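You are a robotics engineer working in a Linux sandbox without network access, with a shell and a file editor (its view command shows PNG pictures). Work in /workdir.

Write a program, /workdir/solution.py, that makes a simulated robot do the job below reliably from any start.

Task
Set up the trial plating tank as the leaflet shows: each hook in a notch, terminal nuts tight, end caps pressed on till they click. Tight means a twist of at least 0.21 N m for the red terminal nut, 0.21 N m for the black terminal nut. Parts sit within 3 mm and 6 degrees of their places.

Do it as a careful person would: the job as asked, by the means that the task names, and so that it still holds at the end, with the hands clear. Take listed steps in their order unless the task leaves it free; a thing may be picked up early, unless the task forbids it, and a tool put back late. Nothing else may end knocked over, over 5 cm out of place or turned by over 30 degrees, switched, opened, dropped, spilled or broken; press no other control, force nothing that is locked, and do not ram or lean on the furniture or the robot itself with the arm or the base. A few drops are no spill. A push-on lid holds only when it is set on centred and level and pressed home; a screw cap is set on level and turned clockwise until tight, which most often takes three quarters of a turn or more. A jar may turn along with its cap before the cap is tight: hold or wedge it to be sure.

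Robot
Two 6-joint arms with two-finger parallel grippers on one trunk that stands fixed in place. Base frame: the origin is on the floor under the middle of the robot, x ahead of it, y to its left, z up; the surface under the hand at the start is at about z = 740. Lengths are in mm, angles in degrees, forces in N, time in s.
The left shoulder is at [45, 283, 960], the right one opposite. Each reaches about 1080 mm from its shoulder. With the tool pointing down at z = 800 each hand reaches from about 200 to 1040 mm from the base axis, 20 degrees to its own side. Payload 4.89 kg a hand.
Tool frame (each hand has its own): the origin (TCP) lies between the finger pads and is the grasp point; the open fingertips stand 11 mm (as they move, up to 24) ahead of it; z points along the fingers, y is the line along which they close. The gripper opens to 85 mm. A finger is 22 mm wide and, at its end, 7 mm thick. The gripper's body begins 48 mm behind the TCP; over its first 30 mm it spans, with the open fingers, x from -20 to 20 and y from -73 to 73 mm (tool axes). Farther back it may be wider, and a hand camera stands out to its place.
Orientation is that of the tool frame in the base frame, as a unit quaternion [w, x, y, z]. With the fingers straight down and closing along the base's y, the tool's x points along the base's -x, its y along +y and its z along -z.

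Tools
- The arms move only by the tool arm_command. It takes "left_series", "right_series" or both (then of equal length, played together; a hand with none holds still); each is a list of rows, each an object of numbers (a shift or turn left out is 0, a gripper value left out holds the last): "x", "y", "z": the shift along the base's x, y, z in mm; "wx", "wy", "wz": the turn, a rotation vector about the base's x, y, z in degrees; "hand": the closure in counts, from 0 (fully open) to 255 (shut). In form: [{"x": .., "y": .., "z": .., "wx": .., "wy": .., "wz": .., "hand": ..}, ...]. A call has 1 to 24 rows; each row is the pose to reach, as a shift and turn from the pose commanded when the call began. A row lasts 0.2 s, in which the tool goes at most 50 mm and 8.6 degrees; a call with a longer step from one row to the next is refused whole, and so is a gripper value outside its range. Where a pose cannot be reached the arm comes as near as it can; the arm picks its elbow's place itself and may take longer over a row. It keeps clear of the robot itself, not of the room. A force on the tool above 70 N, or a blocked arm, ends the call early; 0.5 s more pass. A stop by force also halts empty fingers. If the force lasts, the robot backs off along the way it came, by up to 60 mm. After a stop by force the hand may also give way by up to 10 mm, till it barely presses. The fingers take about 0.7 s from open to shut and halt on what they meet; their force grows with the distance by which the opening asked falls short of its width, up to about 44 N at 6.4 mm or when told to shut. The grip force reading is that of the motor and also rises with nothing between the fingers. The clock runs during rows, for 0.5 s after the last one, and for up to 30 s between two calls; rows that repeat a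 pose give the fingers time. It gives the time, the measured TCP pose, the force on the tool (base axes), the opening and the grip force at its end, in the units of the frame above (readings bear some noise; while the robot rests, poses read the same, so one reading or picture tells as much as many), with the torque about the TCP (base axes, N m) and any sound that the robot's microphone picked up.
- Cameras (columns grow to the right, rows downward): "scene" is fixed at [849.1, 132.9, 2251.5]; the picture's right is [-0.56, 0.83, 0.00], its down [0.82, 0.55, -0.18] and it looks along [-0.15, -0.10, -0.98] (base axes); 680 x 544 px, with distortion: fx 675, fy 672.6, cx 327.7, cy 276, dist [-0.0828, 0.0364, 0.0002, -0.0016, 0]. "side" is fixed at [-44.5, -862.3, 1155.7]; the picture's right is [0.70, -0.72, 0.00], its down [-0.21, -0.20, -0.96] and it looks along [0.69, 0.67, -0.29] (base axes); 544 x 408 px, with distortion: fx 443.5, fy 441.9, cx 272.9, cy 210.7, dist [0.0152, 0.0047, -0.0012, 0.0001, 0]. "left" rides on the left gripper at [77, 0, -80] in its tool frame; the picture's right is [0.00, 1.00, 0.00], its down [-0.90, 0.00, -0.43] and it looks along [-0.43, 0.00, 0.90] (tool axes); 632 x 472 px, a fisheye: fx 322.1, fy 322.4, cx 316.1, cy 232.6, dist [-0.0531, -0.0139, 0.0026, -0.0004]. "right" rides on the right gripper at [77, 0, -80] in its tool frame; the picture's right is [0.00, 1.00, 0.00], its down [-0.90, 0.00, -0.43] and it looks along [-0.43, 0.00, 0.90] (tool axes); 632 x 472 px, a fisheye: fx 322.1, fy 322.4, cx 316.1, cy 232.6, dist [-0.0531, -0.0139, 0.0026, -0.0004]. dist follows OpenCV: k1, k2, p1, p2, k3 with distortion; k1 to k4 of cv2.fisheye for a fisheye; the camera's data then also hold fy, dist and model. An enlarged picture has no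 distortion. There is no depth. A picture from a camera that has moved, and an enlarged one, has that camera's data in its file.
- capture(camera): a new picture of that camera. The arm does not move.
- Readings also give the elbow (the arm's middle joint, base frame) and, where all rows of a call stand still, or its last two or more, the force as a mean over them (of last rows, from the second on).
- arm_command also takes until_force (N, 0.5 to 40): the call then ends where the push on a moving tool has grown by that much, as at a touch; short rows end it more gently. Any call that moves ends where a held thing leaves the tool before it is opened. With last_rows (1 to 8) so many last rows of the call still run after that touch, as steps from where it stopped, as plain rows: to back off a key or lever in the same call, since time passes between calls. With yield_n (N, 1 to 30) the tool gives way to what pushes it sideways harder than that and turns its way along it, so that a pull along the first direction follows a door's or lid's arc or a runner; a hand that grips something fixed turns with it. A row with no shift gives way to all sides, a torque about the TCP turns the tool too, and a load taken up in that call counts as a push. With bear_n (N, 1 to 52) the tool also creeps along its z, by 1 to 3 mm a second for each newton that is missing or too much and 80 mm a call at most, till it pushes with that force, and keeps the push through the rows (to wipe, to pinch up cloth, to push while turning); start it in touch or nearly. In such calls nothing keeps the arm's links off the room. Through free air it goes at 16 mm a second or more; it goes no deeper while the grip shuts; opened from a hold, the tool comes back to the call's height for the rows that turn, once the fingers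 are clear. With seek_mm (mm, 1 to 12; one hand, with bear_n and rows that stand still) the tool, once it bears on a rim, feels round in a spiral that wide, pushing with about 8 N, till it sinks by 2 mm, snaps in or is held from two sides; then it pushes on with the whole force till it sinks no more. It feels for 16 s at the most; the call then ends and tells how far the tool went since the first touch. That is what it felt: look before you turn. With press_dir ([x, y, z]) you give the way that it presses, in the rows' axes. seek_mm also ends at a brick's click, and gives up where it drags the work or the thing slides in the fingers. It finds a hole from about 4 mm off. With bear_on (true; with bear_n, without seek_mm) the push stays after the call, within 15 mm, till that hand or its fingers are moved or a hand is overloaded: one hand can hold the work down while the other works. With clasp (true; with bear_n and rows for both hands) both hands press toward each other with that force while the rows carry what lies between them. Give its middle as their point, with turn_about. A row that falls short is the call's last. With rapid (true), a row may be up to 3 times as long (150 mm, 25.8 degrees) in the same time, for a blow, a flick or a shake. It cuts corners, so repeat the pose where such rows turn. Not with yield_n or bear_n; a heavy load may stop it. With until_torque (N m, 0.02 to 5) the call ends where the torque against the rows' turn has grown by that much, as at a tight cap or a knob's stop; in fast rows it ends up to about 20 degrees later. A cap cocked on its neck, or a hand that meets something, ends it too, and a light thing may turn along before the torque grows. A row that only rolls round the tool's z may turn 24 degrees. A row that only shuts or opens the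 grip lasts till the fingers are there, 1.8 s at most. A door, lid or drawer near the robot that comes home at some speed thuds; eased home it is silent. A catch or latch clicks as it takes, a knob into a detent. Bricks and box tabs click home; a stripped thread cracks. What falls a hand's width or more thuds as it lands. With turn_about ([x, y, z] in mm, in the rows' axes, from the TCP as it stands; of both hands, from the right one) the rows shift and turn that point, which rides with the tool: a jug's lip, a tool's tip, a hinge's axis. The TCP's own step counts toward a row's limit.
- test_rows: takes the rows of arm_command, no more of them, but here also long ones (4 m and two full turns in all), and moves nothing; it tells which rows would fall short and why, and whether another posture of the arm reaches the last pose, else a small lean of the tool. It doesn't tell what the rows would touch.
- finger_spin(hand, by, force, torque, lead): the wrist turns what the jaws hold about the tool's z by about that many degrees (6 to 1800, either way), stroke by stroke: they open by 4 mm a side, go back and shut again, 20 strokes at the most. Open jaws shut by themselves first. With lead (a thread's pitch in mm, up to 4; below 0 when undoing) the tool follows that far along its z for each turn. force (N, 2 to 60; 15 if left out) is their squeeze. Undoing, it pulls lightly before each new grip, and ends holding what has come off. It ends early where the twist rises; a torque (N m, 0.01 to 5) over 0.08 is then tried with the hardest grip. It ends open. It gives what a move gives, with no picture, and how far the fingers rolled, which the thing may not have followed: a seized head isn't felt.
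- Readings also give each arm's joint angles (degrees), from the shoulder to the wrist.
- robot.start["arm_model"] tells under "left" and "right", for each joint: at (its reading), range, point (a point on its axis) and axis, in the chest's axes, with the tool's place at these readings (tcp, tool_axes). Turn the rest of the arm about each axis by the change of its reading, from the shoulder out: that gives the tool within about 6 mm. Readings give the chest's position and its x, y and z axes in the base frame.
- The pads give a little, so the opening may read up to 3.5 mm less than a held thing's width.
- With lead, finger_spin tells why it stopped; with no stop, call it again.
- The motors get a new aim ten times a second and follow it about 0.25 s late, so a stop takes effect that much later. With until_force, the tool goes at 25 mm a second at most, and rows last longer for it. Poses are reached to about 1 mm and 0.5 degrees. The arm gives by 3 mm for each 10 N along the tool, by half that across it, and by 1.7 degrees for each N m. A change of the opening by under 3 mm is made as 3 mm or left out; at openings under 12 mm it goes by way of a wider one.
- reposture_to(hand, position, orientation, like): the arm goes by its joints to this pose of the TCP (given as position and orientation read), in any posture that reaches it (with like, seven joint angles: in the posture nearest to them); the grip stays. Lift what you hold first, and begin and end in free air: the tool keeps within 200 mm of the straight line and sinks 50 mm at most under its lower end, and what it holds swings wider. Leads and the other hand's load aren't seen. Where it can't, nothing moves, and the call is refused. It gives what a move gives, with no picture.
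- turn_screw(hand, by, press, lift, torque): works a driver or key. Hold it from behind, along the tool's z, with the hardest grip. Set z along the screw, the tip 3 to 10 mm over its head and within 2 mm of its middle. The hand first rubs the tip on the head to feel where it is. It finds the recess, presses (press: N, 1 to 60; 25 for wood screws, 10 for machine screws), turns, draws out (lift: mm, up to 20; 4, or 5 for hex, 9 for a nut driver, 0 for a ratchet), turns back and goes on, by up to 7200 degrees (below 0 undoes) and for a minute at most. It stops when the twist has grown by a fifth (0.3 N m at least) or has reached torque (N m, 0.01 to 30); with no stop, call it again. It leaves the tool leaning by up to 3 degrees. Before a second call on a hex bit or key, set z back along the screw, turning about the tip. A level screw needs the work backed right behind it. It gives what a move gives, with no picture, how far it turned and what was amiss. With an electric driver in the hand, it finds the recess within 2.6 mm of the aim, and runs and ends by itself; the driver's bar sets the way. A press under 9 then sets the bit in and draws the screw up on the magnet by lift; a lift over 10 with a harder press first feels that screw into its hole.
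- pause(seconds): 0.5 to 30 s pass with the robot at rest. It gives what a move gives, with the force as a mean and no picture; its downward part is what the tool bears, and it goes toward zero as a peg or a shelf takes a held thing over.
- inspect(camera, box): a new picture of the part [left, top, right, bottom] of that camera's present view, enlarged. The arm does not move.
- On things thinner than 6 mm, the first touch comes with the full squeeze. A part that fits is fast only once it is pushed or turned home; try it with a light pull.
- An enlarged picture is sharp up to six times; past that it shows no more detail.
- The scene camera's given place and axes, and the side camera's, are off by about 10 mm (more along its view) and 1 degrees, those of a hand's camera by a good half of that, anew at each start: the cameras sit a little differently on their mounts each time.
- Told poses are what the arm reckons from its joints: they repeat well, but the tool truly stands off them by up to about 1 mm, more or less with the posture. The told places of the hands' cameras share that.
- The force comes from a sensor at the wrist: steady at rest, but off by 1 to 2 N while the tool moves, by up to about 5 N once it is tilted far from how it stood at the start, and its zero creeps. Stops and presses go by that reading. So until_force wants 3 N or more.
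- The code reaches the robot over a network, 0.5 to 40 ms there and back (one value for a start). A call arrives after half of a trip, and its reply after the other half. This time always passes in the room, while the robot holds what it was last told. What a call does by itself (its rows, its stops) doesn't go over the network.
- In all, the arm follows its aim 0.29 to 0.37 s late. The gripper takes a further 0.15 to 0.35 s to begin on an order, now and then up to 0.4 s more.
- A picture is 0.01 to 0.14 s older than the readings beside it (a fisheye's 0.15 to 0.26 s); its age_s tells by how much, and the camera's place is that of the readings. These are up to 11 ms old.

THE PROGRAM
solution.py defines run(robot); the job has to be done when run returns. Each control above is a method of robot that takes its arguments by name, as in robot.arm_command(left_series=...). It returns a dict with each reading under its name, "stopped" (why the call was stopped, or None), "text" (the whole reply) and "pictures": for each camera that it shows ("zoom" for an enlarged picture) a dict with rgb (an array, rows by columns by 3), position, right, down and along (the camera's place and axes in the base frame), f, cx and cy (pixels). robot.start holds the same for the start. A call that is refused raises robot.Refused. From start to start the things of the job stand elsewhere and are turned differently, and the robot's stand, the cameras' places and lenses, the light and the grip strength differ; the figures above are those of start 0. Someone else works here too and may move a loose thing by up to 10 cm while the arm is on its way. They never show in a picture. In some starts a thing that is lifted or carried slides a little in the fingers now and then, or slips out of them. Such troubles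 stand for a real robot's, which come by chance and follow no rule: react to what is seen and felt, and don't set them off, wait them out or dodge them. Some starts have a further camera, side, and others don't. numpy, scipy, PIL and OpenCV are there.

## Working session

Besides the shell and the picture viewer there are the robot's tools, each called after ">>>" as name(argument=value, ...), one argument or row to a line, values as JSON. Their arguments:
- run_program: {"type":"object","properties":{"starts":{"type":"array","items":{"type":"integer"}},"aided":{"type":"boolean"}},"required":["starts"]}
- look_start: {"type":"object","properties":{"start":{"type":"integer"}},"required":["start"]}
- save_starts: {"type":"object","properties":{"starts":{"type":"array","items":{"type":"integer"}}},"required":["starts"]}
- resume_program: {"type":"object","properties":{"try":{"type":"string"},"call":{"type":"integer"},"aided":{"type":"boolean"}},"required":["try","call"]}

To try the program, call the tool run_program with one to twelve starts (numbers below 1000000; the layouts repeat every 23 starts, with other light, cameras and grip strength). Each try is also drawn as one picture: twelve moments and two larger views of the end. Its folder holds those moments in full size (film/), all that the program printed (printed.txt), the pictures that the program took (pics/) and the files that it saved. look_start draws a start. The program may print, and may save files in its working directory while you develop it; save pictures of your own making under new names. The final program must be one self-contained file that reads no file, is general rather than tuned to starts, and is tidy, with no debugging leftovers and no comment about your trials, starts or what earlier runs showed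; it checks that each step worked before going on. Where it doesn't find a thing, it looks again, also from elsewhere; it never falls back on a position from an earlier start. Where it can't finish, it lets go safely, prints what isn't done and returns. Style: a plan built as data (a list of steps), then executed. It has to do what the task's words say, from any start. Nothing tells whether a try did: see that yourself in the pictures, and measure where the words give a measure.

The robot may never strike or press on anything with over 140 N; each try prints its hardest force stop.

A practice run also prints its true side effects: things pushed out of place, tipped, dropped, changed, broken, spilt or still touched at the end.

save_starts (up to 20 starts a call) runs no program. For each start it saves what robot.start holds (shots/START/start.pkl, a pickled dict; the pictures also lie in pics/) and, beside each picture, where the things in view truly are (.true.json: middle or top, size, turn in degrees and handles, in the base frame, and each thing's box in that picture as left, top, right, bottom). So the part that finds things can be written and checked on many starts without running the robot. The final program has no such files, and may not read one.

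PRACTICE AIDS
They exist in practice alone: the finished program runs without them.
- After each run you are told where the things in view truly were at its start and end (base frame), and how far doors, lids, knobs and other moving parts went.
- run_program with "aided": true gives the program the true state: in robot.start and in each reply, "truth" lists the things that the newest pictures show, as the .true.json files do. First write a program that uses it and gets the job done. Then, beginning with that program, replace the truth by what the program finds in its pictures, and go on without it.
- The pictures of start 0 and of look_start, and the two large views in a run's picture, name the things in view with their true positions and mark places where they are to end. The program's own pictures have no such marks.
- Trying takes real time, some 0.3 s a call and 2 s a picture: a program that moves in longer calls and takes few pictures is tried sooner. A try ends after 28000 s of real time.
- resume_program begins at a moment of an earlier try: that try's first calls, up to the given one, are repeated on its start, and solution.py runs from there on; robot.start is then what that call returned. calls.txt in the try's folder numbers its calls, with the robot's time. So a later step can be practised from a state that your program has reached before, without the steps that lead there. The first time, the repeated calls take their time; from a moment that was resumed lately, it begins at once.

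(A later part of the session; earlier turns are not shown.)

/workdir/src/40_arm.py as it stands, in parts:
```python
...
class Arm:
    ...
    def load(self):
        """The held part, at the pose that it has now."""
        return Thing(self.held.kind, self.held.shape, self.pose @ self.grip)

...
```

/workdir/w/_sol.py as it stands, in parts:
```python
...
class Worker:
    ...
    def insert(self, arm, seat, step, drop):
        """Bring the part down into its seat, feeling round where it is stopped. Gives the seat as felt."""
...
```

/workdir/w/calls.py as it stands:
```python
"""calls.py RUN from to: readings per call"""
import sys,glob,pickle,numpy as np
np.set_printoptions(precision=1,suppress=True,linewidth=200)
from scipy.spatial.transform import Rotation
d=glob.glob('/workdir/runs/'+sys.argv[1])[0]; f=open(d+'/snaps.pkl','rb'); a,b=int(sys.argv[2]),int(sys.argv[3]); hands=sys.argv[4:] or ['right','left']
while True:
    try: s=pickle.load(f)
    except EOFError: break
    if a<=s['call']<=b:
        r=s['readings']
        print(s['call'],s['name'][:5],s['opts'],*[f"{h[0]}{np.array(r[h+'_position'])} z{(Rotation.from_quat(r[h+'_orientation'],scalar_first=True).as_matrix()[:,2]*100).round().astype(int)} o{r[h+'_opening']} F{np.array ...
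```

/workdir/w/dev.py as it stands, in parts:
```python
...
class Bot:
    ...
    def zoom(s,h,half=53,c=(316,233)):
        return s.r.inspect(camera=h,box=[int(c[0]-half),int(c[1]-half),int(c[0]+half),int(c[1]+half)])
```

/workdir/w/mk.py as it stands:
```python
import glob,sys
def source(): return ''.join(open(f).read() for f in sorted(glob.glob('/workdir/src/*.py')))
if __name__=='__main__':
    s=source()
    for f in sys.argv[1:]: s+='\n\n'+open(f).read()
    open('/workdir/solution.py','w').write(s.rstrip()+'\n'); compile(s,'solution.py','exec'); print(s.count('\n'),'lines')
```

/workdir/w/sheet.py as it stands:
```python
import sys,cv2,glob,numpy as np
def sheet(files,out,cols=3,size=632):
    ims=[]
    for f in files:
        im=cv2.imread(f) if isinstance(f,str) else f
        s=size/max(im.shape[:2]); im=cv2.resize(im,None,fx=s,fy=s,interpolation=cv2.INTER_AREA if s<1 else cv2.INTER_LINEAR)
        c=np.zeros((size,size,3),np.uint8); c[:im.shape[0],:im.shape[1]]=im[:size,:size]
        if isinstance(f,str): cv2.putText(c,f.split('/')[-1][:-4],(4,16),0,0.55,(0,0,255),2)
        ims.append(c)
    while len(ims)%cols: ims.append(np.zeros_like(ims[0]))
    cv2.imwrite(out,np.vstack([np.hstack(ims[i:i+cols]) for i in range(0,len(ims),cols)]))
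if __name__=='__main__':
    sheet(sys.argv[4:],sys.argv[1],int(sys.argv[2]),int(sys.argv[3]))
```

View /workdir/runs/022_start42/film.png

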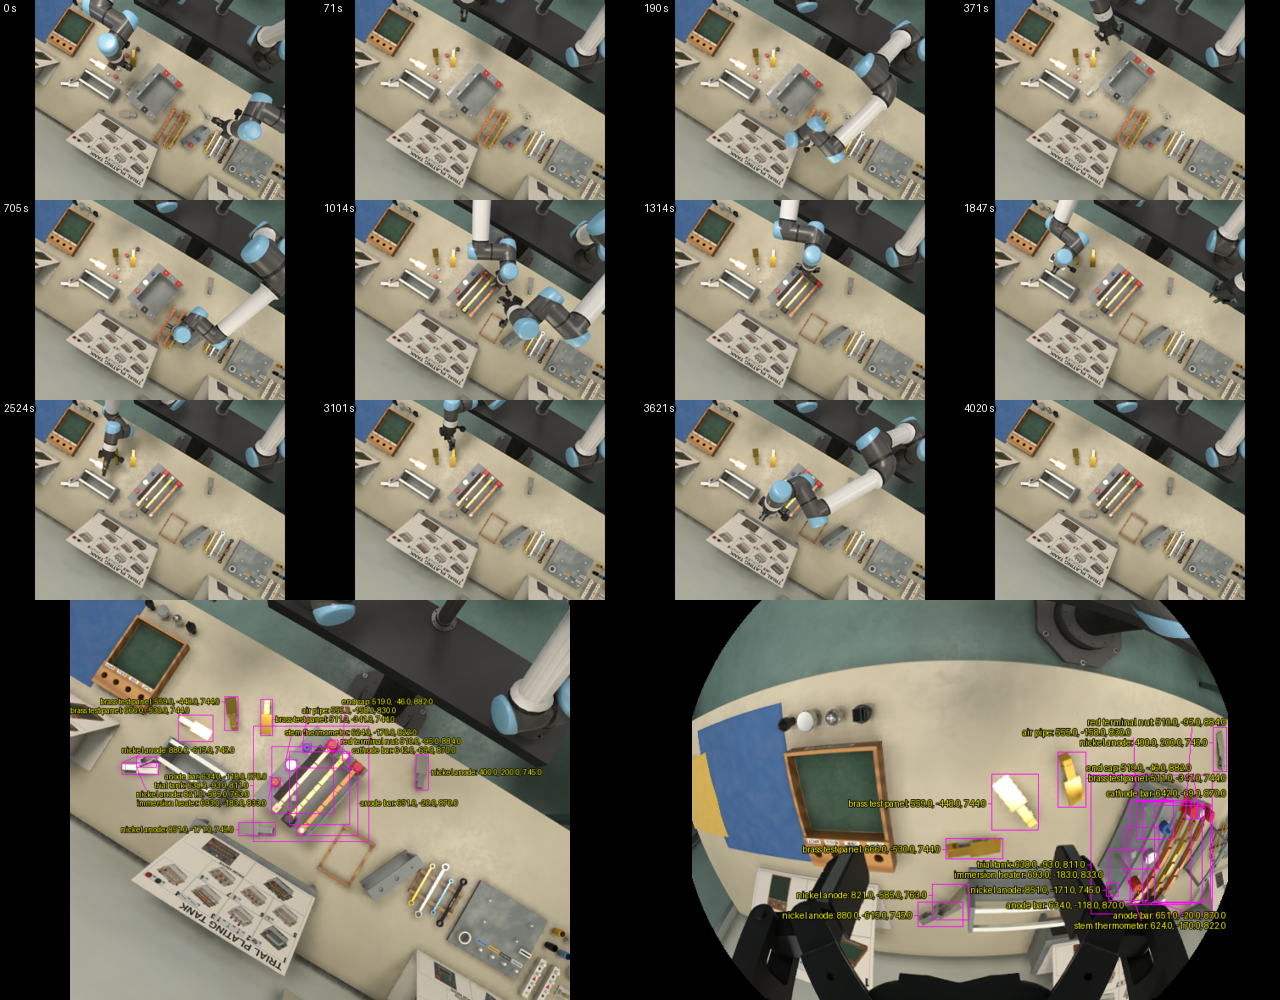

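```bash
cd /workdir; python3 - <<'E'
import json
for r in ('022_start42','022_start36','022_start29'):
    j=json.load(open(f'runs/{r}/log.json'))
    print(type(j), list(j.keys()) if isinstance(j,dict) else len(j))
    if isinstance(j,dict):
        for k,v in j.items():
            print(k, str(v)[:300])
    break
E
ls runs/022_start42 | grep -v '^n0'; python3 w/calls.py 022_start42 645 657 right | cut -c1-200; cat src/40_arm.py
```

```text
<class 'dict'> ['views']
views [{'hand': 'right', 'tag': 'over', 'pos': [507.5, -189.8, 1132.3], 'opening': 85.2, 'call': 4}, {'hand': 'right', 'tag': 'over', 'pos': [394.6, -100.0, 1109.8], 'opening': 85.2, 'call': 7}, {'hand': 'right', 'tag': 'over', 'pos': [472.5, -59.1, 1123.1], 'opening': 85.2, 'call': 10}, {'hand': 'right',
calls.txt
film
film.png
log.json
pics
printed.txt
snaps.pkl
solution.py
state.pkl
survey.pkl
trace.txt
646 arm_c {} r[ 690.3 -426.7  847.1] z[  -1    0 -100] o32.0 F[-0.7 -0.5  0. ] q[-13  29   0  98 128  90 -44]  
647 arm_c {} r[ 690.3 -426.8  847.2] z[  -1    0 -100] o32.0 F[-0.9 -0.5 -0.1] q[-13  29   0  98 128  90 -44]  
648 arm_c {} r[ 691.1 -427.6  846.6] z[  -1   -1 -100] o32.0 F[-0.7 -0.6  0.1] q[-13  30   0  98 127  90 -44]  
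649 arm_c {'until_force': 8} r[ 690.5 -426.7  776.6] z[  -1    0 -100] o32.0 F[-0.9 -0.3  0.3] q[-13  36   0 101 136  90 -44]  
650 arm_c {} r[ 690.5 -426.7  776.6] z[  -1    0 -100] o17.9 F[-0.6 -0.2  0.2] q[-13  36   0 101 136  90 -44]  
651 arm_c {'until_force': 12} r[ 690.1 -426.6  847.3] z[  -1    0 -100] o17.6 F[-0.7 -0.5 -0.4] q[-13  29   0  99 128  90 -44]  
652 pause {'seconds': 0.5} r[ 690.1 -426.6  847.3] z[  -1    0 -100] o17.6 F[-0.6 -0.4 -0.4] q[-13  29   0  99 128  90 -44]  
654 arm_c {} r[ 757.5 -140.3  942.9] z[   0    0 -100] o0.0 F[-0.6 -0.5  0.2] q[ 12  38   0  68 106  90   7] stopped in row 14 (right hand): the held thing left the tool 
655 pause {'seconds': 0.5} r[ 757.6 -140.5  943.1] z[   0    0 -100] o0.0 F[-0.8 -0.6 -0.1] q[ 12  38   0  68 106  90   7]  thud
656 arm_c {'until_force': 12} r[ 757.4 -140.4 1012.7] z[   0    0 -100] o0.0 F[-0.5 -0.5 -0.2] q[12 36  0 61 97 90  7]  
657 arm_c {} r[ 757.4 -140.4 1012.6] z[   0    0 -100] o84.8 F[-0.3 -0.6 -0.2] q[12 36  0 61 97 90  7]  
# ---------------------------------------------------------------------------------------------
# An arm: its build, its moves and its camera
# ---------------------------------------------------------------------------------------------

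UPPER_ARM, FOREARM, WRIST_OFFSET, WRIST_LINK, TOOL_LENGTH = 425.0, 392.0, 133.3, 100.0, 242.0
DOWN = np.diag([-1.0, 1.0, -1.0])
MOUNT = pose(frame((-0.4305, 0, 0.9026), EY), (77, 0, -80))
WIDE_OPEN, STAND_OFF, LINKS = 85.0, 70.0, 14
COUNTS = ((0, 18.4, 45.2, 85.2), (255, 200, 120, 0))
BODY_BALLS = np.array(
    [(0, 0, z, 39) for z in range(-115, -300, -25)] + [(0, 0, -TOOL_LENGTH, 50)]
    + [(x, y, -62, 14) for x in (-3, 3) for y in (-12, 0, 12)] + [(0, y, -84, 24) for y in (-22, 0, 22)]
    + [(-41, y, z, 16) for y in (-7, 7) for z in (-92, -108)] + [(82, 0, -98, 22), (62, 0, -104, 15), (45, 0, -108, 15)],
    float)


@cache
def gripper_balls(opening, fine=False):
    """Balls (x, y, z, radius in the tool frame) that fill the fingers, their links and the body."""
    h, tip = opening / 2, finger_reach(opening)
    elbow = [np.interp(opening, (0, 18, 45, 85), v) for v in ((55, 58, 61, 63), (-64, -68, -75, -88))]
    links = [np.linspace(a, b, n) for a, b, n in (((h + 7.5, tip - 45), (12.5, -77), 5), (elbow, (35, -92), 3),
                                                  ((h + 7.5, tip - 45), (h + 27, tip - 50), 3),
                                                  ((h + 27, tip - 50), elbow, 5))]
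    if fine:
        half = [(x, h + 3.5, tip - z, 3.5) for x in np.linspace(-7.5, 7.5, 4) for z in np.linspace(3.5, 35, 7)]
        half += [(x, h + y, tip - 1, 1) for x in np.linspace(-8, 8, 5) for y in (1, 6)]
        half += [(x, h + 9.5, tip - z, 4.3) for x in (-3, 3) for z in np.linspace(10, 42, 6)]
        half += [(x, y, z, 8.5) for x in (-13, 0, 13) for y, z in np.vstack(links)]
    else:
        half = [(x, h + 5, tip - z, 9) for x in (-5, 5) for z in (6, 18, 30)]
        half += [(0, y, z, 20) for y, z in (links[0][1], links[3][0], links[3][-1])]
    return np.vstack([half, np.array(half) * (1, -1, 1, 1), BODY_BALLS + (0, 0, 0, 3 * fine)])


class Arm:
    """rig holds the robot, the latest readings, the world and both arms. held is the part in the
    fingers, grip its pose in the tool frame and width its size between the pads; the grip is firm
    if it is known well enough to seat the part. claims are tool poses that the other arm keeps off."""

    def __init__(self, rig, name):
        self.rig, self.name, self.side = rig, name, 1 if name == "right" else -1
        start = rig.robot.start
        self.base = np.add(start["chest position"], start["arm_model"][name]["point"][0])
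        self.limits = np.delete(np.array(start["arm_model"][name]["range"]), 2, 0).T + [[6], [-6]]
        self.limits[1, 0], self.limits[0, 2], self.limits[:, 4] = 60, 14, (22, 158)
        self.lens = {key: value for key, value in start["pictures"][name].items() if key != "rgb"}
        self.mount, self.zeros = MOUNT, np.zeros(6)
        self.held, self.grip, self.width, self.firm, self.claims = None, None, 0.0, False, []
        self.home = pose(DOWN, (400, -560 * self.side, 1130))

    @property
    def other(self):
        return next(arm for arm in self.rig.arms if arm is not self)

    def reading(self, key):
        return np.array(self.rig.readings[f"{self.name}_{key}"], float)

    @property
    def opening(self):
        return float(self.reading("opening"))

    @property
    def holds(self):
        """Is there anything between the shut fingers?"""
        self.rig.rest()
        return self.opening > min(self.width / 3, 2)

    @property
    def hand(self):
        return Thing("fingers", finger_shape(round(self.opening)), self.pose)

    @property
    def load(self):
        """The held part, at the pose that it has now."""
        return Thing(self.held.kind, self.held.shape, self.pose @ self.grip)

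    @property
    def pose(self):
        R = Rotation.from_quat(self.reading("orientation"), scalar_first=True).as_matrix()
        return self.corrected(pose(R, self.reading("position")))

    def corrected(self, told):
        """Where the tool stands when the arm reckons it at this pose, given the errors of the joints' zeros."""
        return self.frames(self.solve(told) + self.zeros)[0]

    # --- kinematics, elbow up

    def solve(self, T):
        z = T[..., :3, 2]
        wrist = T[..., :3, 3] - TOOL_LENGTH * z - self.base
        swing = np.degrees(np.arctan2(wrist[..., 1], wrist[..., 0])
                           - self.side * np.arcsin(np.minimum(WRIST_OFFSET / norm(wrist[..., :2]), 1)))
        out, across = bearing(swing), bearing(swing + 90)
        link = unit(cross(z, across))
        r, h = ((wrist - WRIST_LINK * link) * out).sum(-1), wrist[..., 2] - WRIST_LINK * link[..., 2]
        elbow = np.arccos(np.clip((r * r + h * h - UPPER_ARM ** 2 - FOREARM ** 2) / (2 * UPPER_ARM * FOREARM), -1, 1))
        lift = np.arctan2(r, h) - np.arctan2(FOREARM * np.sin(elbow), UPPER_ARM + FOREARM * np.cos(elbow))
        pitch = np.degrees(lift + elbow - np.arctan2((link * out).sum(-1), link[..., 2])) + 90
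        roll = np.degrees(np.arctan2((link * T[..., :3, 1]).sum(-1), -(link * T[..., :3, 0]).sum(-1)))
        return np.stack([self.side * swing, np.degrees(lift), np.degrees(elbow), (pitch + 76) % 360 - 76,
                         angle_between(z, self.side * across), self.side * roll], -1)

    def joints(self, T):
        """Joint angles for tool poses; NaN where they are out of reach."""
        q = self.solve(T)
        return np.where(((q > self.limits[0]) & (q < self.limits[1])).all(-1, keepdims=True), q, np.nan)

    def reaches(self, T):
        return np.isfinite(self.joints(T)[..., 0])

    def frames(self, q):
        """Tool poses for joint angles, and balls (centres, radii) that fill the arm's links."""
        out, inward = bearing(self.side * q[..., 0]), self.side * bearing(self.side * q[..., 0] + 90)

        def leaning(degrees):
            return out * np.sin(np.radians(degrees))[..., None] + EZ * np.cos(np.radians(degrees))[..., None]

        elbow = self.base + UPPER_ARM * leaning(q[..., 1])
        knuckle = elbow + FOREARM * leaning(q[..., 1] + q[..., 2])
        pitch = q[..., 1] + q[..., 2] - q[..., 3] + 90
        link, joint = leaning(pitch), knuckle + WRIST_OFFSET * inward
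        lean, roll = np.radians(q[..., 4:5]), np.radians(self.side * q[..., 5:])
        z = inward * np.cos(lean) + leaning(pitch + 90) * np.sin(lean)
        x = -link * np.cos(roll) - cross(z, link) * np.sin(roll)
        balls = [(elbow + (knuckle - elbow) * s, 72 - 16 * s) for s in np.linspace(0, 1, 8)]
        balls += [(elbow + 138 * inward, 70), (knuckle - 25 * inward, 54), (knuckle + 60 * inward, 46), (joint, 50),
                  (joint - 30 * link, 46), (joint + 50 * link, 44)]
        centres, radii = zip(*balls)
        return pose(frame(z, x), joint + WRIST_LINK * link + TOOL_LENGTH * z), np.stack(centres, -2), np.array(radii)

    def balls(self, q, opening=None, load=True):
        """Coarse balls over the whole arm and what it holds."""
        T, links, radii = self.frames(q)
        local = gripper_balls(round(self.opening) if opening is None else opening)
        if self.held and load:
            skin = apply(self.grip, self.held.shape.sparse_skin)
            local = np.vstack([local, np.c_[skin, np.full(len(skin), 3.0)]])
        return np.concatenate([links, apply(T, local[:, :3])], -2), np.r_[radii, local[:, 3]]

    @property
    def angles(self):
        return self.solve(self.pose)

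    def clearance(self, q, mind_other=True, opening=None, skip=None, links_only=False):
        """How far the arm stays off everything at these joint angles; negative if out of reach.
        With things to skip, what it holds is left out too."""
        result, valid = np.full(len(q), -99.0), np.isfinite(q[:, 0])
        if valid.any():
            centres, radii = self.frames(q[valid])[1:] if links_only else self.balls(q[valid], opening, skip is None)
            gap = np.minimum(self.rig.world.clearance(centres, radii, skip or ()), (centres[:, 9:, 0] - radii[9:] - 90).min(1))
            if mind_other:
                gap = np.minimum(gap, self.off_other(centres, radii))
            result[valid] = gap
        return result

    def off_other(self, centres, radii):
        """How far sets of balls stay off the other arm."""
        others, sizes = self.other.balls(self.other.solve(np.array([self.other.pose, *self.other.claims])))
        apart = np.min([(cdist(centres.reshape(-1, 3), one) - sizes).min(1) for one in others], 0)
        return (apart.reshape(len(centres), -1) - radii).min(1)

    # --- moves

    def command(self, rows, **options):
        reply = self.rig.call("arm_command", **{f"{self.name}_series": rows}, **options)
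        return reply["stopped"]

    def follow(self, poses, **options):
        """Go through the poses, a row each. Tells why the arm stopped early, if it did."""
        for first in range(0, len(poses), 24):
            here = self.pose
            rows = [dict(zip(("x", "y", "z", "wx", "wy", "wz"),
                             np.r_[T[:3, 3] - here[:3, 3], rotvec(T[:3, :3] @ here[:3, :3].T)].tolist()))
                    for T in poses[first:first + 24]]
            stopped = self.command(rows, **options)
            if stopped:
                return stopped
        return None

    def miss(self, T):
        return differ(T, self.pose)

    def glide(self, poses):
        stopped = self.follow(poses)
        if stopped or max(self.miss(poses[-1])) > 6:
            raise Setback(f"the {self.name} arm did not get there ({stopped})")

    def line(self, T, step=30.0):
        self.glide(between(self.pose, T, step, 7))

    def feel(self, poses, force):
        """Go slowly through the poses until the tool meets something. Gives what is left of the way."""
        stopped = self.follow(poses, until_force=force)
        if stopped and "was asked" not in stopped:
            raise Setback(f"the {self.name} arm was {stopped}")
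        return self.miss(poses[-1])[0]

    def creep(self, T, force, step=5.0):
        return self.feel(between(self.pose, T, step, 2), force)

    def relax(self):
        """Give way till the tool no longer pushes."""
        self.command([{}] * 6, yield_n=3)

    def back_off(self):
        self.creep(self.pose @ shift(z=-STAND_OFF), 12)

    def settle(self, T, within=0.3):
        """Take out what is left of the way to T."""
        for _ in range(3):
            distance, angle = self.miss(T)
            if distance < within and angle < within / 2:
                return
            self.line(T)

    def sweep(self, a, b, step=15.0):
        """Joint angles from a to b, so close that no part of the tool goes much over step at a time."""
        q = np.linspace(a, b, 12)
        T = self.frames(q)[0]
        turns = norm(rotvec(T[1:, :3, :3] @ np.swapaxes(T[:-1, :3, :3], 1, 2)))
        count = np.maximum(norm(np.diff(T[:, :3, 3], axis=0)), 5.5 * turns).max() * 11 / step
        return np.linspace(a, b, int(count) + 2)[1:]

    def route(self, goal, margin=20):
        """Joint angles to pass on a free way to the goal: shortest path through a lazily tested roadmap."""
        ends = np.array([self.angles, self.joints(goal)])
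        if not np.isfinite(ends).all():
            raise Setback(f"the {self.name} arm cannot reach that")
        margin = min(margin, *self.clearance(ends)) - 1.5
        spots = [moved(T, (-back, 0, up)) for T in (self.pose, goal)
                 for up, back in ((40, 0), (100, 0), (100, 100), (200, 0), (200, 100), (0, 100), (300, 200))]
        spots += [T @ shift(z=-back) for T in (self.pose, goal) for back in (50, 130)]
        spots += [pose(DOWN, (x, y * self.side, 1130)) for x in (400, 550) for y in (-500, -250, 0)]
        nodes = np.vstack([self.joints(np.array(spots)), ends.mean(0) + self.rig.random.normal(0, 30, (40, 6)),
                           *(end + self.rig.random.normal(0, 12, (10, 6)) for end in ends)])
        nodes = nodes[((nodes > self.limits[0]) & (nodes < self.limits[1])).all(1)]
        nodes = np.vstack([ends, nodes[self.clearance(nodes) > margin]])
        cost = cdist(*[nodes * (1, 1, 1, 0.6, 0.6, 0.4)] * 2) + 3
        free = set()
        for _ in range(150):
            length, before = dijkstra(cost, indices=0, return_predecessors=True)
            if not np.isfinite(length[1]):
                break
            path = [1]
            while path[0]:
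                path.insert(0, before[path[0]])
            for a, b in zip(path, path[1:]):
                if (a, b) not in free and self.clearance(self.sweep(nodes[a], nodes[b])).min() < margin:
                    cost[a, b] = cost[b, a] = np.inf
                    break
                free.add((a, b))
            else:
                return nodes[path]
        if margin > 6:
            return self.route(goal, 6)
        raise Setback(f"no free way for the {self.name} arm")

    def travel(self, goal):
        """Go to a pose round whatever is in the way; the other arm makes room if its hand is empty."""
        if not self.other.held and self.crowds(goal):
            self.other.park()
        self.go_by(self.route(goal))

    def go_by(self, path):
        legs = [self.sweep(a, b, 32 if self.held else 42) for a, b in zip(path, path[1:])]
        self.glide(self.frames(np.vstack([np.vstack([leg, leg[-1:]]) for leg in legs])[:-1])[0])

    def crowds(self, goal):
        return self.reaches(goal) and self.off_other(*self.balls(self.sweep(self.angles, self.joints(goal), 60))).min() < 120

    @property
    def parked(self):
        return max(self.miss(self.home)) < 10

    def park(self):
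        """Get out of the way, if there is a free way to do so."""
        if not self.parked:
            with suppress(Setback):
                self.go_by(self.route(self.home))

    def spread(self, opening):
        self.command([{"hand": float(np.round(np.interp(opening, *COUNTS)))}])

    # --- pictures

    def picture(self, points=None, margin=10.0, window=(150, 130, 482, 136)):
        """An enlarged picture round the points, or else of a wide window that leaves the fingers out."""
        if points is not None:
            p = apply(inverse(self.pose @ self.mount), points)
            off_axis = np.arctan2(norm(p[:, :2]), p[:, 2])[:, None]
            bent = off_axis * np.polyval([*self.lens["dist"][::-1], 1], off_axis ** 2)
            pixels = unit(p[:, :2]) * bent * self.lens["f"] + (self.lens["cx"], self.lens["cy"])
            middle, half = (pixels.max(0) + pixels.min(0)) / 2, np.maximum(np.ptp(pixels, axis=0) / 2 + margin, 50)
            half = np.minimum(half, 190)
            middle = np.clip(middle, half, np.array([631, 471]) - half)
            window = [*(middle - half), *(middle + half)]
        self.rig.rest()
        picture = self.rig.robot.inspect(camera=self.name, box=[int(v) for v in window])["pictures"]["zoom"]
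        axes = frame(picture["along"], picture["right"])
        view = View(picture, self.name, pose(axes @ MOUNT[:3, :3].T, self.reading("position")))
        view.blinds = [self.hand, self.other.hand]
        self.place(view)
        return view

    def place(self, view):
        view.blinds[0].pose = self.corrected(view.told)
        view.pose = view.blinds[0].pose @ self.mount

    def aimed(self, eyes, targets, headings, above=8.0):
        """Tool poses with the camera at the eyes and the targets that far above its axis; the
        tops of the pictures lie away from the headings."""
        down = bearing(headings) + 0.5 * EZ
        along = unit(targets - eyes)
        camera = pose(frame(along, cross(down, along)), eyes) @ turn(EX, -above)
        return camera @ inverse(self.mount)


class Rig:
    def __init__(self, robot):
        self.robot, self.readings, self.rested, self.heard = robot, robot.start, True, ""
        self.world, self.random = World(), np.random.default_rng(0)
        self.arms = [Arm(self, name) for name in HANDS]

    def call(self, name, **arguments):
        try:
            self.readings = getattr(self.robot, name)(**arguments)
        except self.robot.Refused as refusal:
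            raise Setback(f"{name} was refused: {refusal}") from None
        self.rested, self.heard = name == "pause", self.heard + str(self.readings.get("heard") or "")
        return self.readings

    def rest(self):
        """Let the arms come to a standstill, so that a picture and its readings agree."""
        if not self.rested:
            self.call("pause", seconds=0.5)
```

```bash
cd /workdir; cat src/15_models.py; ls runs/022_start42/pics | wc -l; ls runs/022_start42/pics | sed -n '1,3p'; sed -n '650,690p' runs/022_start42/calls.txt | cut -c1-100; cat w/lib.py | head -80
```

```text
# ---------------------------------------------------------------------------------------------
# The things of the job. In the tank's frame the red terminals are at +x, the instruments at +y.
# ---------------------------------------------------------------------------------------------

BENCH = 740.0
DECK, POST_TOP, POST_X, HOLE_Y = 123.0, 142.0, 125.0, 78.8
FRONT_Y, MIDDLE_Y, BACK_Y = -74.3, -24.3, 25.7
BAR_END, NOTCH = 9.7, 8.5
SIDES = (-1, 1)
PINS = [(s * 5, 0, [(29.6, 1.65), (37.7, 1.65)]) for s in SIDES]


def turned(*profile, more=(), **options):
    return Shape(rounds=[(0, 0, list(profile)), *more], pitch=2.0, **options)


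def bar_shape(ridges):
    ends = [box((s * 112.6, s * 137), 10, (0, BAR_END)) for s in SIDES]
    return Shape([box(112.6, 6.6, (0, NOTCH)), *ends, *(box(span, 6.6, (NOTCH, 15)) for span in ridges)],
                 rings=[(s * POST_X, 0, BAR_END, 4.4) for s in SIDES])


def hanger_shape(thickness):
    """The origin is the middle of the hook's roof; the plate hangs on the +y side."""
    plate = box(19, (9.8 - thickness / 2, 9.8 + thickness / 2), (-103.5, -35.5))
    return Shape([box(10, 11.7, (0, 12)), box(10, (7.7, 11.7), (-35.5, 0)), box(10, (-11.7, -7.7), (-14.5, 0)), plate],
                 pitch=2.5, grain=1.6, neck=-35)


def finger_reach(opening):
    """How far the fingertips stand ahead of the TCP."""
    return np.sqrt(57.0 ** 2 - (opening / 2 - 5) ** 2) - 32.5


@cache
def finger_shape(opening):
    h, tip = opening / 2, finger_reach(opening)
    return Shape([box(11, (s * h, s * (h + 7)), (tip - 37.5, tip)) for s in SIDES], [(0, 0, [(-300, 39), (-90, 39)])],
                 glass=[box(7, (s * (h + 7), s * (h + 13.5)), (tip - 45, tip - 6)) for s in SIDES]
                 + [box(20, (s * min(h, 12), s * 68), (-90, tip - 39)) for s in SIDES], grain=20)


SHAPES = {
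    "tank": Shape(
        [*(box((s * 107, s * 145), (-104.3, 57.6), (115, DECK)) for s in SIDES),
         box(145, (57.6, 104.7), (115, DECK)), box(107, (-104.3, -98.5), (115, 118.6))],
        [(s * POST_X, y, [(DECK, 3.9), (POST_TOP - 1.8, 3.9), (POST_TOP, 2.95)])
         for s in SIDES for y in (FRONT_Y, MIDDLE_Y, BACK_Y)],
        [line for s, y in ((1, FRONT_Y), (-1, MIDDLE_Y), (1, BACK_Y))
         for line in rectangle((s * 109.3, s * 143.1), (y - 20, y + 20), DECK)],
        [(-70, HOLE_Y, DECK, 7.8), (0, HOLE_Y, DECK, 3.9), (70, HOLE_Y, DECK, 8.7)],
        [box(124.5, (-104.3, 99), (0, 12)), box(124.5, (-104.3, -98.5), (12, 115)), box(124.5, (92, 99), (12, 115)),
         *(box((s * 118, s * 124.5), (-98.5, 92), (12, 115)) for s in SIDES)], grain=20),
    "rack": Shape([box(118, 54, (0, 7.7)), *(box((s * 108, s * 118), 45, (7.7, 114.5)) for s in SIDES),
                   *(box(108, (s * 26, s * 40), (104.5, 114.5)) for s in SIDES)], pitch=5, grain=20),
    "stand": Shape([box(32, 94.7, (0, 7.7)), box(20, 94.7, (102.5, 110.2)),
                    *(box(20, (s * 87, s * 94.7), (7.7, 102.5)) for s in SIDES)], pitch=5, grain=20),
    "cradle": Shape([*(box((s * 74, s * 85.5), 61, (0, 14)) for s in SIDES),
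                     *(box(74, (s * 51.5, s * 61), (0, 4)) for s in SIDES)], pitch=4, grain=20),
    "shelf": Shape([box((0, 200), 215, (86, 99)), *(box((0, 200), (s * 201, s * 215), (0, 86)) for s in SIDES)],
                   glass=[box((225, 400), 2000, (0, 1500)), box((90, 225), 212, (99, 230))], pitch=8, grain=900),
    "leaflet": Shape(glass=[box((0, 12), 212, (-4, 304))], marks=rectangle(0, 210, 300), grain=900),
    "heater": turned((-98, 3.4), (-91.5, 6.8), (0, 6.8), (0, 13), (27.6, 13), (29.6, 11), more=PINS),
    "thermometer": turned((-99, 1.5), (-94.5, 2.95), (0, 2.95), (0, 16), (14.2, 16)),
    "air pipe": turned((-98.5, 4), (-94.3, 7.6), (-80, 7.6), (-77.5, 3.9), (0, 3.9), (0, 12), (15.7, 12), (17.8, 10),
                       (17.8, 4), (31.4, 3)),
    "anode bar": bar_shape([(-99, -52), (-27.8, 27.8), (52, 99)]),
    "cathode bar": bar_shape([(-99, -72), (-47.8, -12), (12, 47.8), (72, 99)]),
    "red nut": turned((0, 8), (5.1, 8), (5.1, 13.6), (13.6, 13.6), (21.1, 13.6), (22, 12.8)),
    "cap": turned((0, 9), (14.8, 9), (18.1, 6)),
    "panel": hanger_shape(2),
    "anode": hanger_shape(4),
}
SHAPES["black nut"], SHAPES["pins"] = SHAPES["red nut"], Shape(rounds=PINS, pitch=1.0)
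LEAFLET_ON_SHELF = shift(5, 0, 103) @ turn(EY, 30.2)
FIXTURES = ("tank", "shelf", "rack", "stand", "cradle")
INSTRUMENTS, BARS = ("heater", "thermometer", "air pipe"), ("anode bar", "cathode bar")
NUTS, HANGERS = ("red nut", "black nut"), ("panel", "anode")
SMALL = NUTS + ("cap",)
STOCK = {**dict.fromkeys(FIXTURES, 1), "heater": 1, "air pipe": 1, "anode bar": 2, "cathode bar": 1,
         "panel": 3, "anode": 4, "red nut": 2, "black nut": 1, "thermometer": 1, "cap": 3}


1326
000_left.json
000_left.png
000_right.json
650 1648.2 s arm_command
651 1651.6 s arm_command
652 1652.7 s pause
653 1652.7 s inspect
654 1656.3 s arm_command
655 1657.4 s pause
656 1660.8 s arm_command
657 1662.7 s arm_command
658 1665.6 s arm_command
659 1666.6 s pause
660 1666.6 s inspect
661 1668.5 s arm_command
662 1669.5 s pause
663 1669.5 s inspect
664 1671.2 s arm_command
665 1672.2 s pause
666 1672.2 s inspect
667 1674.9 s arm_command
668 1675.9 s pause
669 1675.9 s inspect
670 1677.8 s arm_command
671 1678.8 s pause
672 1678.9 s inspect
673 1682.0 s arm_command
674 1683.0 s pause
675 1683.1 s inspect
676 1690.7 s arm_command
677 1691.7 s pause
678 1691.8 s inspect
679 1693.3 s arm_command
680 1694.4 s pause
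681 1694.4 s inspect
682 1696.2 s arm_command
683 1697.3 s pause
684 1697.3 s inspect
685 1699.2 s arm_command
686 1700.2 s pause
687 1700.2 s inspect
688 1701.9 s arm_command
689 1702.9 s pause
690 1702.9 s inspect
import glob,json,pickle,sys,time,os,types
sys.path.insert(0,'/workdir/w')
import mk
open('/workdir/w/_sol.py','w').write(mk.source())
from _sol import *
import _sol as sol
from sheet import sheet
np.set_printoptions(precision=2,suppress=True,linewidth=170)
def loadview(f,arm,pos,opening=85):
    j=json.load(open(f[:-3]+'json')); j['rgb']=cv2.imread(f)[:,:,::-1].copy(); v=View(j,arm.name,pose(frame(j['along'],j['right'])@MOUNT[:3,:3].T,pos)); v.name=f
    v.blinds=[Thing('fingers',finger_shape(opening),None)]; arm.place(v); return v
def draw(v,things,others=(),crop=None,up=1):
    im=v.rgb[:,:,::-1].copy(); im=cv2.resize(im,None,fx=up,fy=up,interpolation=cv2.INTER_CUBIC); allp=[]
    for k,t in enumerate(things):
        p,_=visible_edges(t.shape,t.pose,v,[o for o in others if o is not t])
        px=(v.project(apply(t.pose,p))[0]+0.5)*up-0.5; allp+=list(px)
        for q in px: cv2.circle(im,tuple((q*16).astype(int)),20,[(255,0,255),(0,255,0),(255,128,0),(0,0,255)][k%4],-1,cv2.LINE_AA,4)
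    if crop and allp:
        a=np.array(allp); c=(a.min(0)+a.max(0))/2; h=int((a.max(0)-a.min(0)).max()/2*1.15+10)
        im=cv2.getRectSubPix(im,(2*h,2*h),tuple(map(float,c)))
    return im
def truth(s):
    seen={}
    for f in glob.glob(f'/workdir/shots/{s%23}/pics/*.true.json'):
        for th in json.load(open(f))['things']: seen[(th['name'],tuple(th['centre']))]=th
    return list(seen.values())
class FakeRobot:
    def __init__(s,k): s.start=pickle.load(open(f'/workdir/shots/{k%23}/start.pkl','rb'))
def startof(d): return int(d.rstrip('/').split('start')[-1])
def loadrun(d):
    """uncalibrated views of a survey run: rig, overview views, finger views"""
    rig=Rig(FakeRobot(startof(d))); fs=sorted(glob.glob(d+'/pics/*zoom.png'),key=lambda f:int(os.path.basename(f).split('_')[0]))
    if os.path.exists(d+'/log.json'): meta=json.load(open(d+'/log.json'))['views']
    else: meta=[dict(hand=m[0],tag='over',opening=85,pos=m[1][0]) for m in pickle.load(open(d+'/views.pkl','rb'))]
    out={}
    for f,m in zip(fs,meta):
        v=loadview(f,rig.arms[m['hand']=='left'],m['pos'],m['opening']); v.meta=m; out.setdefault(m['tag'],[]).append(v)
    return rig,out
def plot_lines(L,W,things=(),out='w/a.png',x=(330,1130),y=(-750,600),s=1.4,pts=None):
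    im=np.full((int((x[1]-x[0])*s),int((y[1]-y[0])*s),3),255,np.uint8)
    P=lambda X:(np.stack([y[1]-X[...,1],x[1]-X[...,0]],-1)*s*16).astype(int)
    for X,w in zip(L,W):
        c=cv2.applyColorMap(np.uint8([[np.clip((X[:,2].mean()-735)/160*255,0,255)]]),cv2.COLORMAP_TURBO)[0,0].tolist(); p=P(X)
        cv2.line(im,tuple(p[0]),tuple(p[1]),c,1,cv2.LINE_AA,4)
    if pts is not None:
        for p in P(pts): cv2.circle(im,tuple(p),16,(0,160,0),-1,cv2.LINE_AA,4)
    for t in things:
        for p in P(apply(t.pose,t.shape.points)): cv2.circle(im,tuple(p),10,(255,0,255),-1,cv2.LINE_AA,4)
        cv2.putText(im,'%s %.2f'%(t.kind[:7],t.score),tuple(P(t.middle)//16),0,0.4,(0,0,0),1)
    if out: cv2.imwrite(out,im)
    return im

def prepared(d):
    """calibrated overview with its lines (cached)"""
    rig,V=loadrun(d); views=V['over']
    if not os.path.exists(d+'/prep.pkl'):
        calibrate(rig.arms,views); L,W=raise_lines(views,BENCH); pickle.dump(([(a.mount,a.zeros) for a in rig.arms],L,W),open(d+'/prep.pkl','wb'))
    cal,L,W=pickle.load(open(d+'/prep.pkl','rb'))
    for a,c in zip(rig.arms,cal): a.mount,a.zeros=c
    for vs in V.values():
        for v in vs: rig.arms[v.hand=='left'].place(v)
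    return rig,V,L,W
def load_things(rig,d,drop=()):
    rig.world.things=[Thing(k,SHAPES[k],T,s) for k,T,s in pickle.load(open(d+'/things.pkl','rb')) if k not in drop]; rig.world.top=rig.world.tank.pose[2,3]
def replay(d,state='state'):
    """rig with the run's calibration and things, and its views"""
    rig,V=loadrun(d); S=pickle.load(open(d+'/'+state+'.pkl','rb'))
    for a,c in zip(rig.arms,S['cal']): a.mount,a.zeros=c
    for vs in V.values():
        for v in vs: rig.arms[v.hand=='left'].place(v)
    rig.world.things=[Thing(k,SHAPES[k],T,s) for k,T,s,_ in S['things']]; rig.world.top=S['top']
    rig.world.clutter=None if S['clutter'] is None else cKDTree(S['clutter'])
    V['all']=sorted(sum(V.values(),[]),key=lambda v:v.meta['call'])
    return rig,V
NAMES={'trial tank':'tank','nickel anode':'anode','brass test panel':'panel','immersion heater':'heater','stem thermometer':'thermometer','red terminal nut':'red nut','end cap':'cap','black terminal nut':'black nut'}
def compare(world,s):
    out=[]
    for th in truth(s):
        k=NAMES.get(th['name'],th['name']); c=[t for t in world.all(k)]
        if not c: out.append(f'{k}:MISSING {th["centre"]}'); continue
```

```bash
cd /workdir; export OMP_NUM_THREADS=1 OPENBLAS_NUM_THREADS=1; sed -n '80,200p' w/lib.py | cut -c1-220; cat w/sheet.py; ls runs/022_start42/pics | grep -E '^(65[3-9]|66[0-9]|67[0-5])' | grep png
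```

```text
        if not c: out.append(f'{k}:MISSING {th["centre"]}'); continue
        t=min(c,key=lambda t:norm(t.middle-th['centre'])); e=norm(t.middle-th['centre']); ti=angle_between(t.pose[:3,2],EZ)-th['tilt']
        if e>3 or abs(ti)>6: out.append(f"{k}{th['centre']} tilt {th['tilt']}: off {e:.0f} {ti:.0f}")
    return out
def surveyof(s): return [d for d in sorted(glob.glob(f'/workdir/runs/01[12]_start{s}'))][-1]
def keyof(start): return '%d_%d_%d'%(start['left_position'][0]*10,start['right_position'][1]*10,start['pictures']['scene']['position'][0]*10)
def world_of(s):
    rig=Rig(FakeRobot(s)); f=f'/workdir/cache/{keyof(rig.robot.start)}.pkl'; S=pickle.load(open(f if os.path.exists(f) else surveyof(s)+'/state.pkl','rb'))
    for a,c in zip(rig.arms,S['cal']): a.mount,a.zeros=c
    rig.world.things=[Thing(k,SHAPES[k],T,sc) for k,T,sc,_ in S['things']]; rig.world.top=S['top']; rig.world.clutter=cKDTree(S['clutter']); return rig
def place_arm(arm,T,opening=None):
    r=arm.rig.readings=dict(arm.rig.readings); r[arm.name+'_position']=T[:3,3]; r[arm.name+'_orientation']=Rotation.from_matrix(T[:3,:3]).as_quat(scalar_first=True)
    if opening is not None: r[arm.name+'_opening']=opening
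def at(run,call):
    """rig as it was at a call of a traced run"""
    d=glob.glob('/workdir/runs/'+run)[0]; rig=Rig(FakeRobot(startof(d))); f=open(d+'/snaps.pkl','rb'); S=None
    while True:
        try: s=pickle.load(f)
        except EOFError: break
        if s['call']>call: break
        if 'things' in s: S=s
        last=s
    base=pickle.load(open(d+'/survey.pkl','rb')); rig.world.top=base['top']; rig.world.clutter=cKDTree(base['clutter'])
    def mk(t): return Thing(t['kind'],SHAPES[t['kind']],t['pose'],t['score'],None if t['seat'] is None else PLAN[t['seat']],False,t['failed'],t['rests'],t['home'])
    rig.world.things=[mk(t) for t in S['things']]; rig.readings=last['readings']
    for a,c,h in zip(rig.arms,base['cal'],last['arms']):
        a.mount,a.zeros=c; a.held=None if h[0] is None else mk(h[0]); a.grip,a.width,a.firm=h[1:]
    return rig
import sys,cv2,glob,numpy as np
def sheet(files,out,cols=3,size=632):
    ims=[]
    for f in files:
        im=cv2.imread(f) if isinstance(f,str) else f
        s=size/max(im.shape[:2]); im=cv2.resize(im,None,fx=s,fy=s,interpolation=cv2.INTER_AREA if s<1 else cv2.INTER_LINEAR)
        c=np.zeros((size,size,3),np.uint8); c[:im.shape[0],:im.shape[1]]=im[:size,:size]
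        if isinstance(f,str): cv2.putText(c,f.split('/')[-1][:-4],(4,16),0,0.55,(0,0,255),2)
        ims.append(c)
    while len(ims)%cols: ims.append(np.zeros_like(ims[0]))
    cv2.imwrite(out,np.vstack([np.hstack(ims[i:i+cols]) for i in range(0,len(ims),cols)]))
if __name__=='__main__':
    sheet(sys.argv[4:],sys.argv[1],int(sys.argv[2]),int(sys.argv[3]))
653_zoom.png
657_zoom.png
658_zoom.png
675_zoom.png
```

```bash
cd /workdir; export OMP_NUM_THREADS=1 OPENBLAS_NUM_THREADS=1; python3 - <<'E'
import json,sys
sys.path.insert(0,'w')
from sheet import sheet
import glob,os
for r,c0 in (('022_start42',657),('022_start36',1190)):
    meta=json.load(open(f'runs/{r}/log.json'))['views']
    fs=sorted(glob.glob(f'runs/{r}/pics/*zoom.png'),key=lambda f:int(os.path.basename(f).split('_')[0]))
    print(len(meta),len(fs))
    sel=[f for f,m in zip(fs,meta) if m['call']>c0][:6]
    sheet(sel,f'w/{r}.png',3,480)
E
```

```text
659 659
817 817
```

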